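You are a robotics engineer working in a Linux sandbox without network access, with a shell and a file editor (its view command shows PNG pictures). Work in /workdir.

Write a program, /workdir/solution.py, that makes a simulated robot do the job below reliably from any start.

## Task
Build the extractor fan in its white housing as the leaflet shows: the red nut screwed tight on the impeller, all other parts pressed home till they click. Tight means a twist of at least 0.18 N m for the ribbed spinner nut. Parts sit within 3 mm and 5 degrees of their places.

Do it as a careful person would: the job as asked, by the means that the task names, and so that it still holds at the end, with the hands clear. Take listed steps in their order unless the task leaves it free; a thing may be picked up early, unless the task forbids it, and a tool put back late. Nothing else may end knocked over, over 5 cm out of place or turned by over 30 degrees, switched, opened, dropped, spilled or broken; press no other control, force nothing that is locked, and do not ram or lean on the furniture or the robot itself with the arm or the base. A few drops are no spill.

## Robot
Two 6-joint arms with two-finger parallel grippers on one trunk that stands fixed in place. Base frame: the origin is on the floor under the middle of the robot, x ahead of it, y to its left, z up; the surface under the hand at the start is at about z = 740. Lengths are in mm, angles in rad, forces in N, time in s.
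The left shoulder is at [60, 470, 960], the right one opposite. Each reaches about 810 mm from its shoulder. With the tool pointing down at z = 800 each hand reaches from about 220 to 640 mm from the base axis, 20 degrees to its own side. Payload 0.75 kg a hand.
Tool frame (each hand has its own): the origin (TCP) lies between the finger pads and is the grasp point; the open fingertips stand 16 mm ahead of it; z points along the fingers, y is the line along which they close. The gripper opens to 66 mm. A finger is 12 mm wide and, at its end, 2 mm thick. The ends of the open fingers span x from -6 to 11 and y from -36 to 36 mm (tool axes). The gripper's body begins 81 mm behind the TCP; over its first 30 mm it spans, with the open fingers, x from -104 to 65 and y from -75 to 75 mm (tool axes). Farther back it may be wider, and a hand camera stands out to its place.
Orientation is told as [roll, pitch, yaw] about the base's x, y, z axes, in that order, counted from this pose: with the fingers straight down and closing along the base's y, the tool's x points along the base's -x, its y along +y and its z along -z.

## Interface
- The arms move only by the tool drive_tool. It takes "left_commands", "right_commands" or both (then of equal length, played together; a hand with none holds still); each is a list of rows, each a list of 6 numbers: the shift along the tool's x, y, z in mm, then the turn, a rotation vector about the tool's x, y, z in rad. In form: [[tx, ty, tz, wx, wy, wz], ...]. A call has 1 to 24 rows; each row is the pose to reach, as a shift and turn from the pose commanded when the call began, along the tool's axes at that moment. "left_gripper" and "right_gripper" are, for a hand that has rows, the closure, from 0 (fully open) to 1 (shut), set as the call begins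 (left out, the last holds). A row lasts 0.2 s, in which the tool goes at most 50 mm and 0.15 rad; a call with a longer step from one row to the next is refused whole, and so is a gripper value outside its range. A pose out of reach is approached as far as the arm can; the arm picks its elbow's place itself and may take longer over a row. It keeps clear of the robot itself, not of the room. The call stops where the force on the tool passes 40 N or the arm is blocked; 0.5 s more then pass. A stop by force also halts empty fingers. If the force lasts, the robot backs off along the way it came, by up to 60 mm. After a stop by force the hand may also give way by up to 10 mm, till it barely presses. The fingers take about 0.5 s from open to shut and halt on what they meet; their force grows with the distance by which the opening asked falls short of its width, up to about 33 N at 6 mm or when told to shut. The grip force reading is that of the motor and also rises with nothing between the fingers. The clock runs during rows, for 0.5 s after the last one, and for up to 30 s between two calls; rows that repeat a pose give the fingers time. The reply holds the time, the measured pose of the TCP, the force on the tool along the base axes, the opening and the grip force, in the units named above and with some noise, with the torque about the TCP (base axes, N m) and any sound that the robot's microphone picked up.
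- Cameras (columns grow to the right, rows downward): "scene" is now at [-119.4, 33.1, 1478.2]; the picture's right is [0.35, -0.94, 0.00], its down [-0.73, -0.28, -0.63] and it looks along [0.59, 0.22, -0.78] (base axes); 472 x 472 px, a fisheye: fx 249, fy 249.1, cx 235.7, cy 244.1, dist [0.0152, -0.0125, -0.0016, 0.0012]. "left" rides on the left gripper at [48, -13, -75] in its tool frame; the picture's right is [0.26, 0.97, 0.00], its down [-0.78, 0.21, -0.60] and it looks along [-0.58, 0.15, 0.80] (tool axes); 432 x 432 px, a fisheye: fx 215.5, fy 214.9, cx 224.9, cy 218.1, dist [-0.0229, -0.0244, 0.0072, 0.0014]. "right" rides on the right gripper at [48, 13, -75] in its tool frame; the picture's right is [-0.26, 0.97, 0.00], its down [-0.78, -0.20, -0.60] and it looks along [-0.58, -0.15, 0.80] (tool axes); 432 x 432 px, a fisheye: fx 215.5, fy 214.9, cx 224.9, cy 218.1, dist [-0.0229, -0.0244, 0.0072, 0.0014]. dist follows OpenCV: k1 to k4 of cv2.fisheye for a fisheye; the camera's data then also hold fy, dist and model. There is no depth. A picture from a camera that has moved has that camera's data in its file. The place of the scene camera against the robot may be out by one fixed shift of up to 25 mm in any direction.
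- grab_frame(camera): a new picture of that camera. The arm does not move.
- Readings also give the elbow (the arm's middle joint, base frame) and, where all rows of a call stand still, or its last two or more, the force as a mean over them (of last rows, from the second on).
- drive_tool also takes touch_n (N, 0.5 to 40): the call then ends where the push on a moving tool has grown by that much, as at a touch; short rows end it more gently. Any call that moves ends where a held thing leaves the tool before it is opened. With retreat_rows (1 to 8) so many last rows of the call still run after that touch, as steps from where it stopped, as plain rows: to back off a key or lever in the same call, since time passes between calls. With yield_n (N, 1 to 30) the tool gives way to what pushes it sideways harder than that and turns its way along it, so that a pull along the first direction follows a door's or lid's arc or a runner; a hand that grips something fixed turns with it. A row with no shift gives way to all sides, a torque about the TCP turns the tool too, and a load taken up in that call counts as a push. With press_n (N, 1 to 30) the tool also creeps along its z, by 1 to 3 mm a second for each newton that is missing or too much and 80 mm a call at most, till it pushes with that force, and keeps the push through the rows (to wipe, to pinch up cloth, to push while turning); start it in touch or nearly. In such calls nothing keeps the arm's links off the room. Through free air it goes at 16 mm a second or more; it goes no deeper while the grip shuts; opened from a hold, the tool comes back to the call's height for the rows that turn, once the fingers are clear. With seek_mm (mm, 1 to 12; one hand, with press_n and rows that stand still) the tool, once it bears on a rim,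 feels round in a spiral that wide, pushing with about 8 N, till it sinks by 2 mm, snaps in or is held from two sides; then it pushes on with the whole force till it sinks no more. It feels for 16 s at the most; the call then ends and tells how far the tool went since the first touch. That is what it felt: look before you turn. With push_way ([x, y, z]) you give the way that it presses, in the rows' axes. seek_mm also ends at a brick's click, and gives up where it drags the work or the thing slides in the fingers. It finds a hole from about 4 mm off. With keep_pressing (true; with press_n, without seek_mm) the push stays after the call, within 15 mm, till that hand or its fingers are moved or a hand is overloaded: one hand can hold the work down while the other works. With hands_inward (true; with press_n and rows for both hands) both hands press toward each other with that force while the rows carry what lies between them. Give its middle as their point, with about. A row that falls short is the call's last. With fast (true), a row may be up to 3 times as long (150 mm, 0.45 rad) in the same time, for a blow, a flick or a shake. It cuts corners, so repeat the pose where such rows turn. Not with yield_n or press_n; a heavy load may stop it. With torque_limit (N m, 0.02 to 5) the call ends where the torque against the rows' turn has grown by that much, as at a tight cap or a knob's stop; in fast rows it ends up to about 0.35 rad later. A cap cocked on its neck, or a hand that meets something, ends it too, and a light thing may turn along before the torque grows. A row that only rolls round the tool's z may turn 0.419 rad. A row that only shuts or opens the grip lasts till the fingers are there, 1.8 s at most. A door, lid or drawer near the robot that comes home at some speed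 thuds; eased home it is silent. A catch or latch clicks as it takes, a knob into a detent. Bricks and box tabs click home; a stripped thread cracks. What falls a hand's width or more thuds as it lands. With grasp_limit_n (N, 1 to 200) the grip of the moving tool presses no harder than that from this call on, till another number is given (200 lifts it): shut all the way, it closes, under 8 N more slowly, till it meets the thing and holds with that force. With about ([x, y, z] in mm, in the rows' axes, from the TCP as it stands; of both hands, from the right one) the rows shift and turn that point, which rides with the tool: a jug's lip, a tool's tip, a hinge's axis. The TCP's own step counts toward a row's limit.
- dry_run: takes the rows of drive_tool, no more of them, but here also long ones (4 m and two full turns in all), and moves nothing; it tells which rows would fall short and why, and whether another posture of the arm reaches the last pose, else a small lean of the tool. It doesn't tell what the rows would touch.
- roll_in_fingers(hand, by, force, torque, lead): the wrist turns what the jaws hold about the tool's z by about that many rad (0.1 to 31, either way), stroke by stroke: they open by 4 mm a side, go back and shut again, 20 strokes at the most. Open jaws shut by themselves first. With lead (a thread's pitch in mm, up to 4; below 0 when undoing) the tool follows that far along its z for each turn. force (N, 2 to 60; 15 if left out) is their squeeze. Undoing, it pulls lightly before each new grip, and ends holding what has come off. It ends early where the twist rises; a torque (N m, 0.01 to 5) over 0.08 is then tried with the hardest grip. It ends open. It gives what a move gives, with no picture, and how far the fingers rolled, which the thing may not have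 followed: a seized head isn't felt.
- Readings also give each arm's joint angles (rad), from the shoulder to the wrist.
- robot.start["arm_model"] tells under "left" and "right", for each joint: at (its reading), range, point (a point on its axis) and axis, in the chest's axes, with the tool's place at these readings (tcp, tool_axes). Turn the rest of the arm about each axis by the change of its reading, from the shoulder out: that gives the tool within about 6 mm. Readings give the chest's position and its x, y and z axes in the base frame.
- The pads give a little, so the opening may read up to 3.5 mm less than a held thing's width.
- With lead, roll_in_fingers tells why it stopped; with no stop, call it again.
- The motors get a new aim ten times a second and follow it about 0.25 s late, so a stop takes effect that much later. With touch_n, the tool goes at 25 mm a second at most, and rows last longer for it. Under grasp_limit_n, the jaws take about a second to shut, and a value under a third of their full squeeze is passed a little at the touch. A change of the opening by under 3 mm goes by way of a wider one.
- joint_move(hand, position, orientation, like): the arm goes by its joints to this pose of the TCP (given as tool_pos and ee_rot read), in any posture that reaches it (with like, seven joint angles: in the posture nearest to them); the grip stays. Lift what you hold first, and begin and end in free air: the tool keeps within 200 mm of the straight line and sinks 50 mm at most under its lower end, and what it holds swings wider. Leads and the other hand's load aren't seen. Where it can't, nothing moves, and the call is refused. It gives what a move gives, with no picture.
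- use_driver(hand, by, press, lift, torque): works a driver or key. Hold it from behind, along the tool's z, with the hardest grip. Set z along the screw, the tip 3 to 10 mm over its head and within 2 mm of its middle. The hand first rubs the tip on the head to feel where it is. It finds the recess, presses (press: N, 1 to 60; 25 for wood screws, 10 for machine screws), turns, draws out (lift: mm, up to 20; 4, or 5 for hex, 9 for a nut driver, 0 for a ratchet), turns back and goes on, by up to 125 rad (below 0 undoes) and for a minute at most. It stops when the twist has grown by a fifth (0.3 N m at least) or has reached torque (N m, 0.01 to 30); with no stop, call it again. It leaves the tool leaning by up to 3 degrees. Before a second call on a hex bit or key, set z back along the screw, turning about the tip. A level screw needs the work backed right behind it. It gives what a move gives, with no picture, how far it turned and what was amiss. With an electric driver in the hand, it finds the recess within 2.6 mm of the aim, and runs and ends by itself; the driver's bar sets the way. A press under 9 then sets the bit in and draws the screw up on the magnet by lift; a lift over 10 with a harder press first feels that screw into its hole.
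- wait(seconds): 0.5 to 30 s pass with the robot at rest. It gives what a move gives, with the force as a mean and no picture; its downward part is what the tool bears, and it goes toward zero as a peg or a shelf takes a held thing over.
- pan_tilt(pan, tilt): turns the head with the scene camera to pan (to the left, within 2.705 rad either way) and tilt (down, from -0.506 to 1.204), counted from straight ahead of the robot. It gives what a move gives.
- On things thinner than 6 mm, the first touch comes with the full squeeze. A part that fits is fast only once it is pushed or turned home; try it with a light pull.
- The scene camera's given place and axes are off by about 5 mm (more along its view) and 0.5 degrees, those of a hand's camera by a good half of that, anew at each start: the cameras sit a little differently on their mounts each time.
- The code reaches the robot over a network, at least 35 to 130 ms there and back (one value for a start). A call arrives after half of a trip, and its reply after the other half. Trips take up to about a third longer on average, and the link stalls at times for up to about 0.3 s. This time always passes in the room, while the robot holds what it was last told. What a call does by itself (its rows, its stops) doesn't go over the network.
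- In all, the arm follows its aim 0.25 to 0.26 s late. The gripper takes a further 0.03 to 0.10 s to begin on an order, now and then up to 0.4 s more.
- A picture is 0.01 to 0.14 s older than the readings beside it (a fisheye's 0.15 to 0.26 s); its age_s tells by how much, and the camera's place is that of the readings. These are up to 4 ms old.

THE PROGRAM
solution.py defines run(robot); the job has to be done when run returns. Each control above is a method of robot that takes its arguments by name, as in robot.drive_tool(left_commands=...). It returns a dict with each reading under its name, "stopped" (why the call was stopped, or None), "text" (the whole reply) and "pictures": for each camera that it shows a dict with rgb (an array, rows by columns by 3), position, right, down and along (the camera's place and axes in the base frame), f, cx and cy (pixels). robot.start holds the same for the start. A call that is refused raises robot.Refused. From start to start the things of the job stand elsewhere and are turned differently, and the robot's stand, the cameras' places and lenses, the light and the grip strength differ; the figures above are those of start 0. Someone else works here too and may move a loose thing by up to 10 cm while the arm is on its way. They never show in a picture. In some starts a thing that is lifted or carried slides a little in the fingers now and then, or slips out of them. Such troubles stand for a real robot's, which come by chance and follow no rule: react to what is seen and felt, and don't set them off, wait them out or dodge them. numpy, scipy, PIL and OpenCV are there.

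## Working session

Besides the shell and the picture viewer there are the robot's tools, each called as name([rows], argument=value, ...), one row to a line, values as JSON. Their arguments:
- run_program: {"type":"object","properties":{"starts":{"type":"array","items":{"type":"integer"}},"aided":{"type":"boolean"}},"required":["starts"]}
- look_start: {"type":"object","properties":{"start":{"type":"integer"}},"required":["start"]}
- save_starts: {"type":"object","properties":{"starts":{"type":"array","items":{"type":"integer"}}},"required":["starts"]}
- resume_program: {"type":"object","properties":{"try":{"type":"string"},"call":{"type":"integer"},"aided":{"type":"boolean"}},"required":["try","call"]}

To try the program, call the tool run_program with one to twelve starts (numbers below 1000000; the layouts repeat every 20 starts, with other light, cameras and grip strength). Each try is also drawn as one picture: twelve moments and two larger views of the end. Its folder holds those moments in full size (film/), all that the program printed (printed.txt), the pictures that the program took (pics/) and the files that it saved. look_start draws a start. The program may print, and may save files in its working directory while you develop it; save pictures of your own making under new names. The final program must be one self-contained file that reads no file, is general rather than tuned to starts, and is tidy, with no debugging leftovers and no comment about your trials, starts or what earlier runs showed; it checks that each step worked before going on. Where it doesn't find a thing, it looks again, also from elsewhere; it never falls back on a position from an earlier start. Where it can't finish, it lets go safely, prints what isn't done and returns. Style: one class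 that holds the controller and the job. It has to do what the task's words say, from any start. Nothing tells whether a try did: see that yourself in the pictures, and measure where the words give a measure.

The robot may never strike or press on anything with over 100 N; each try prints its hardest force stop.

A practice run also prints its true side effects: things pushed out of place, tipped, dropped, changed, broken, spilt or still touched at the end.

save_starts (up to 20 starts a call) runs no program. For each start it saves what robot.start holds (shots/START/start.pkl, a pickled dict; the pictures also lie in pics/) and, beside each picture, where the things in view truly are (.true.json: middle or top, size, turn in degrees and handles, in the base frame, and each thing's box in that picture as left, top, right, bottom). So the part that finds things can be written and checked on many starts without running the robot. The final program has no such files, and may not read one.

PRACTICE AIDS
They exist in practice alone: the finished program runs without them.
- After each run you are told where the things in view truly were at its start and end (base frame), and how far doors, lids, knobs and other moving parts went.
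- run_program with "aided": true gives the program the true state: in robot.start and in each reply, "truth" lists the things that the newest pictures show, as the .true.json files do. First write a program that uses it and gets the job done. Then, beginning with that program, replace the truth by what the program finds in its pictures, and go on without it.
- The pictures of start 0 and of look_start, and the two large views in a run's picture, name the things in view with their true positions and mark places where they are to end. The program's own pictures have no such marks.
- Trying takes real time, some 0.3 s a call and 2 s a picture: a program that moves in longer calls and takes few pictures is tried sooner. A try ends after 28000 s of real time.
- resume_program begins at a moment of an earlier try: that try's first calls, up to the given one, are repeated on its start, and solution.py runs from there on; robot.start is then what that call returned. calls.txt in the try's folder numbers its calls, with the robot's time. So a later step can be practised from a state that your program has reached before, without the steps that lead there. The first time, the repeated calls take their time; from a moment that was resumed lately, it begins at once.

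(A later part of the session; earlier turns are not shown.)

View /tmp/m6.png

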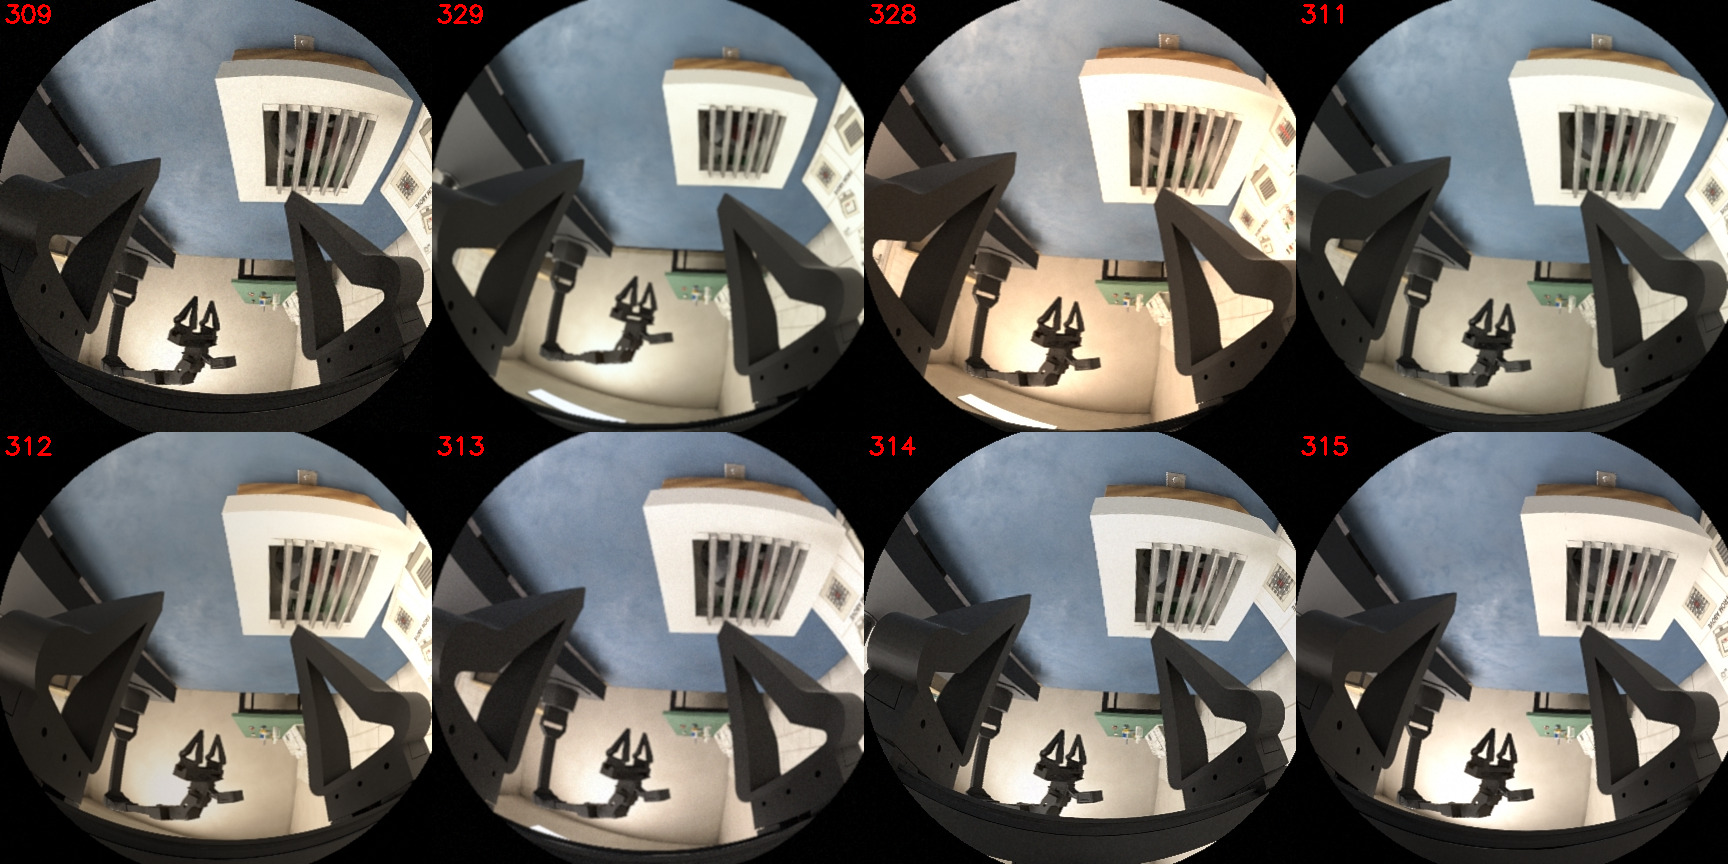

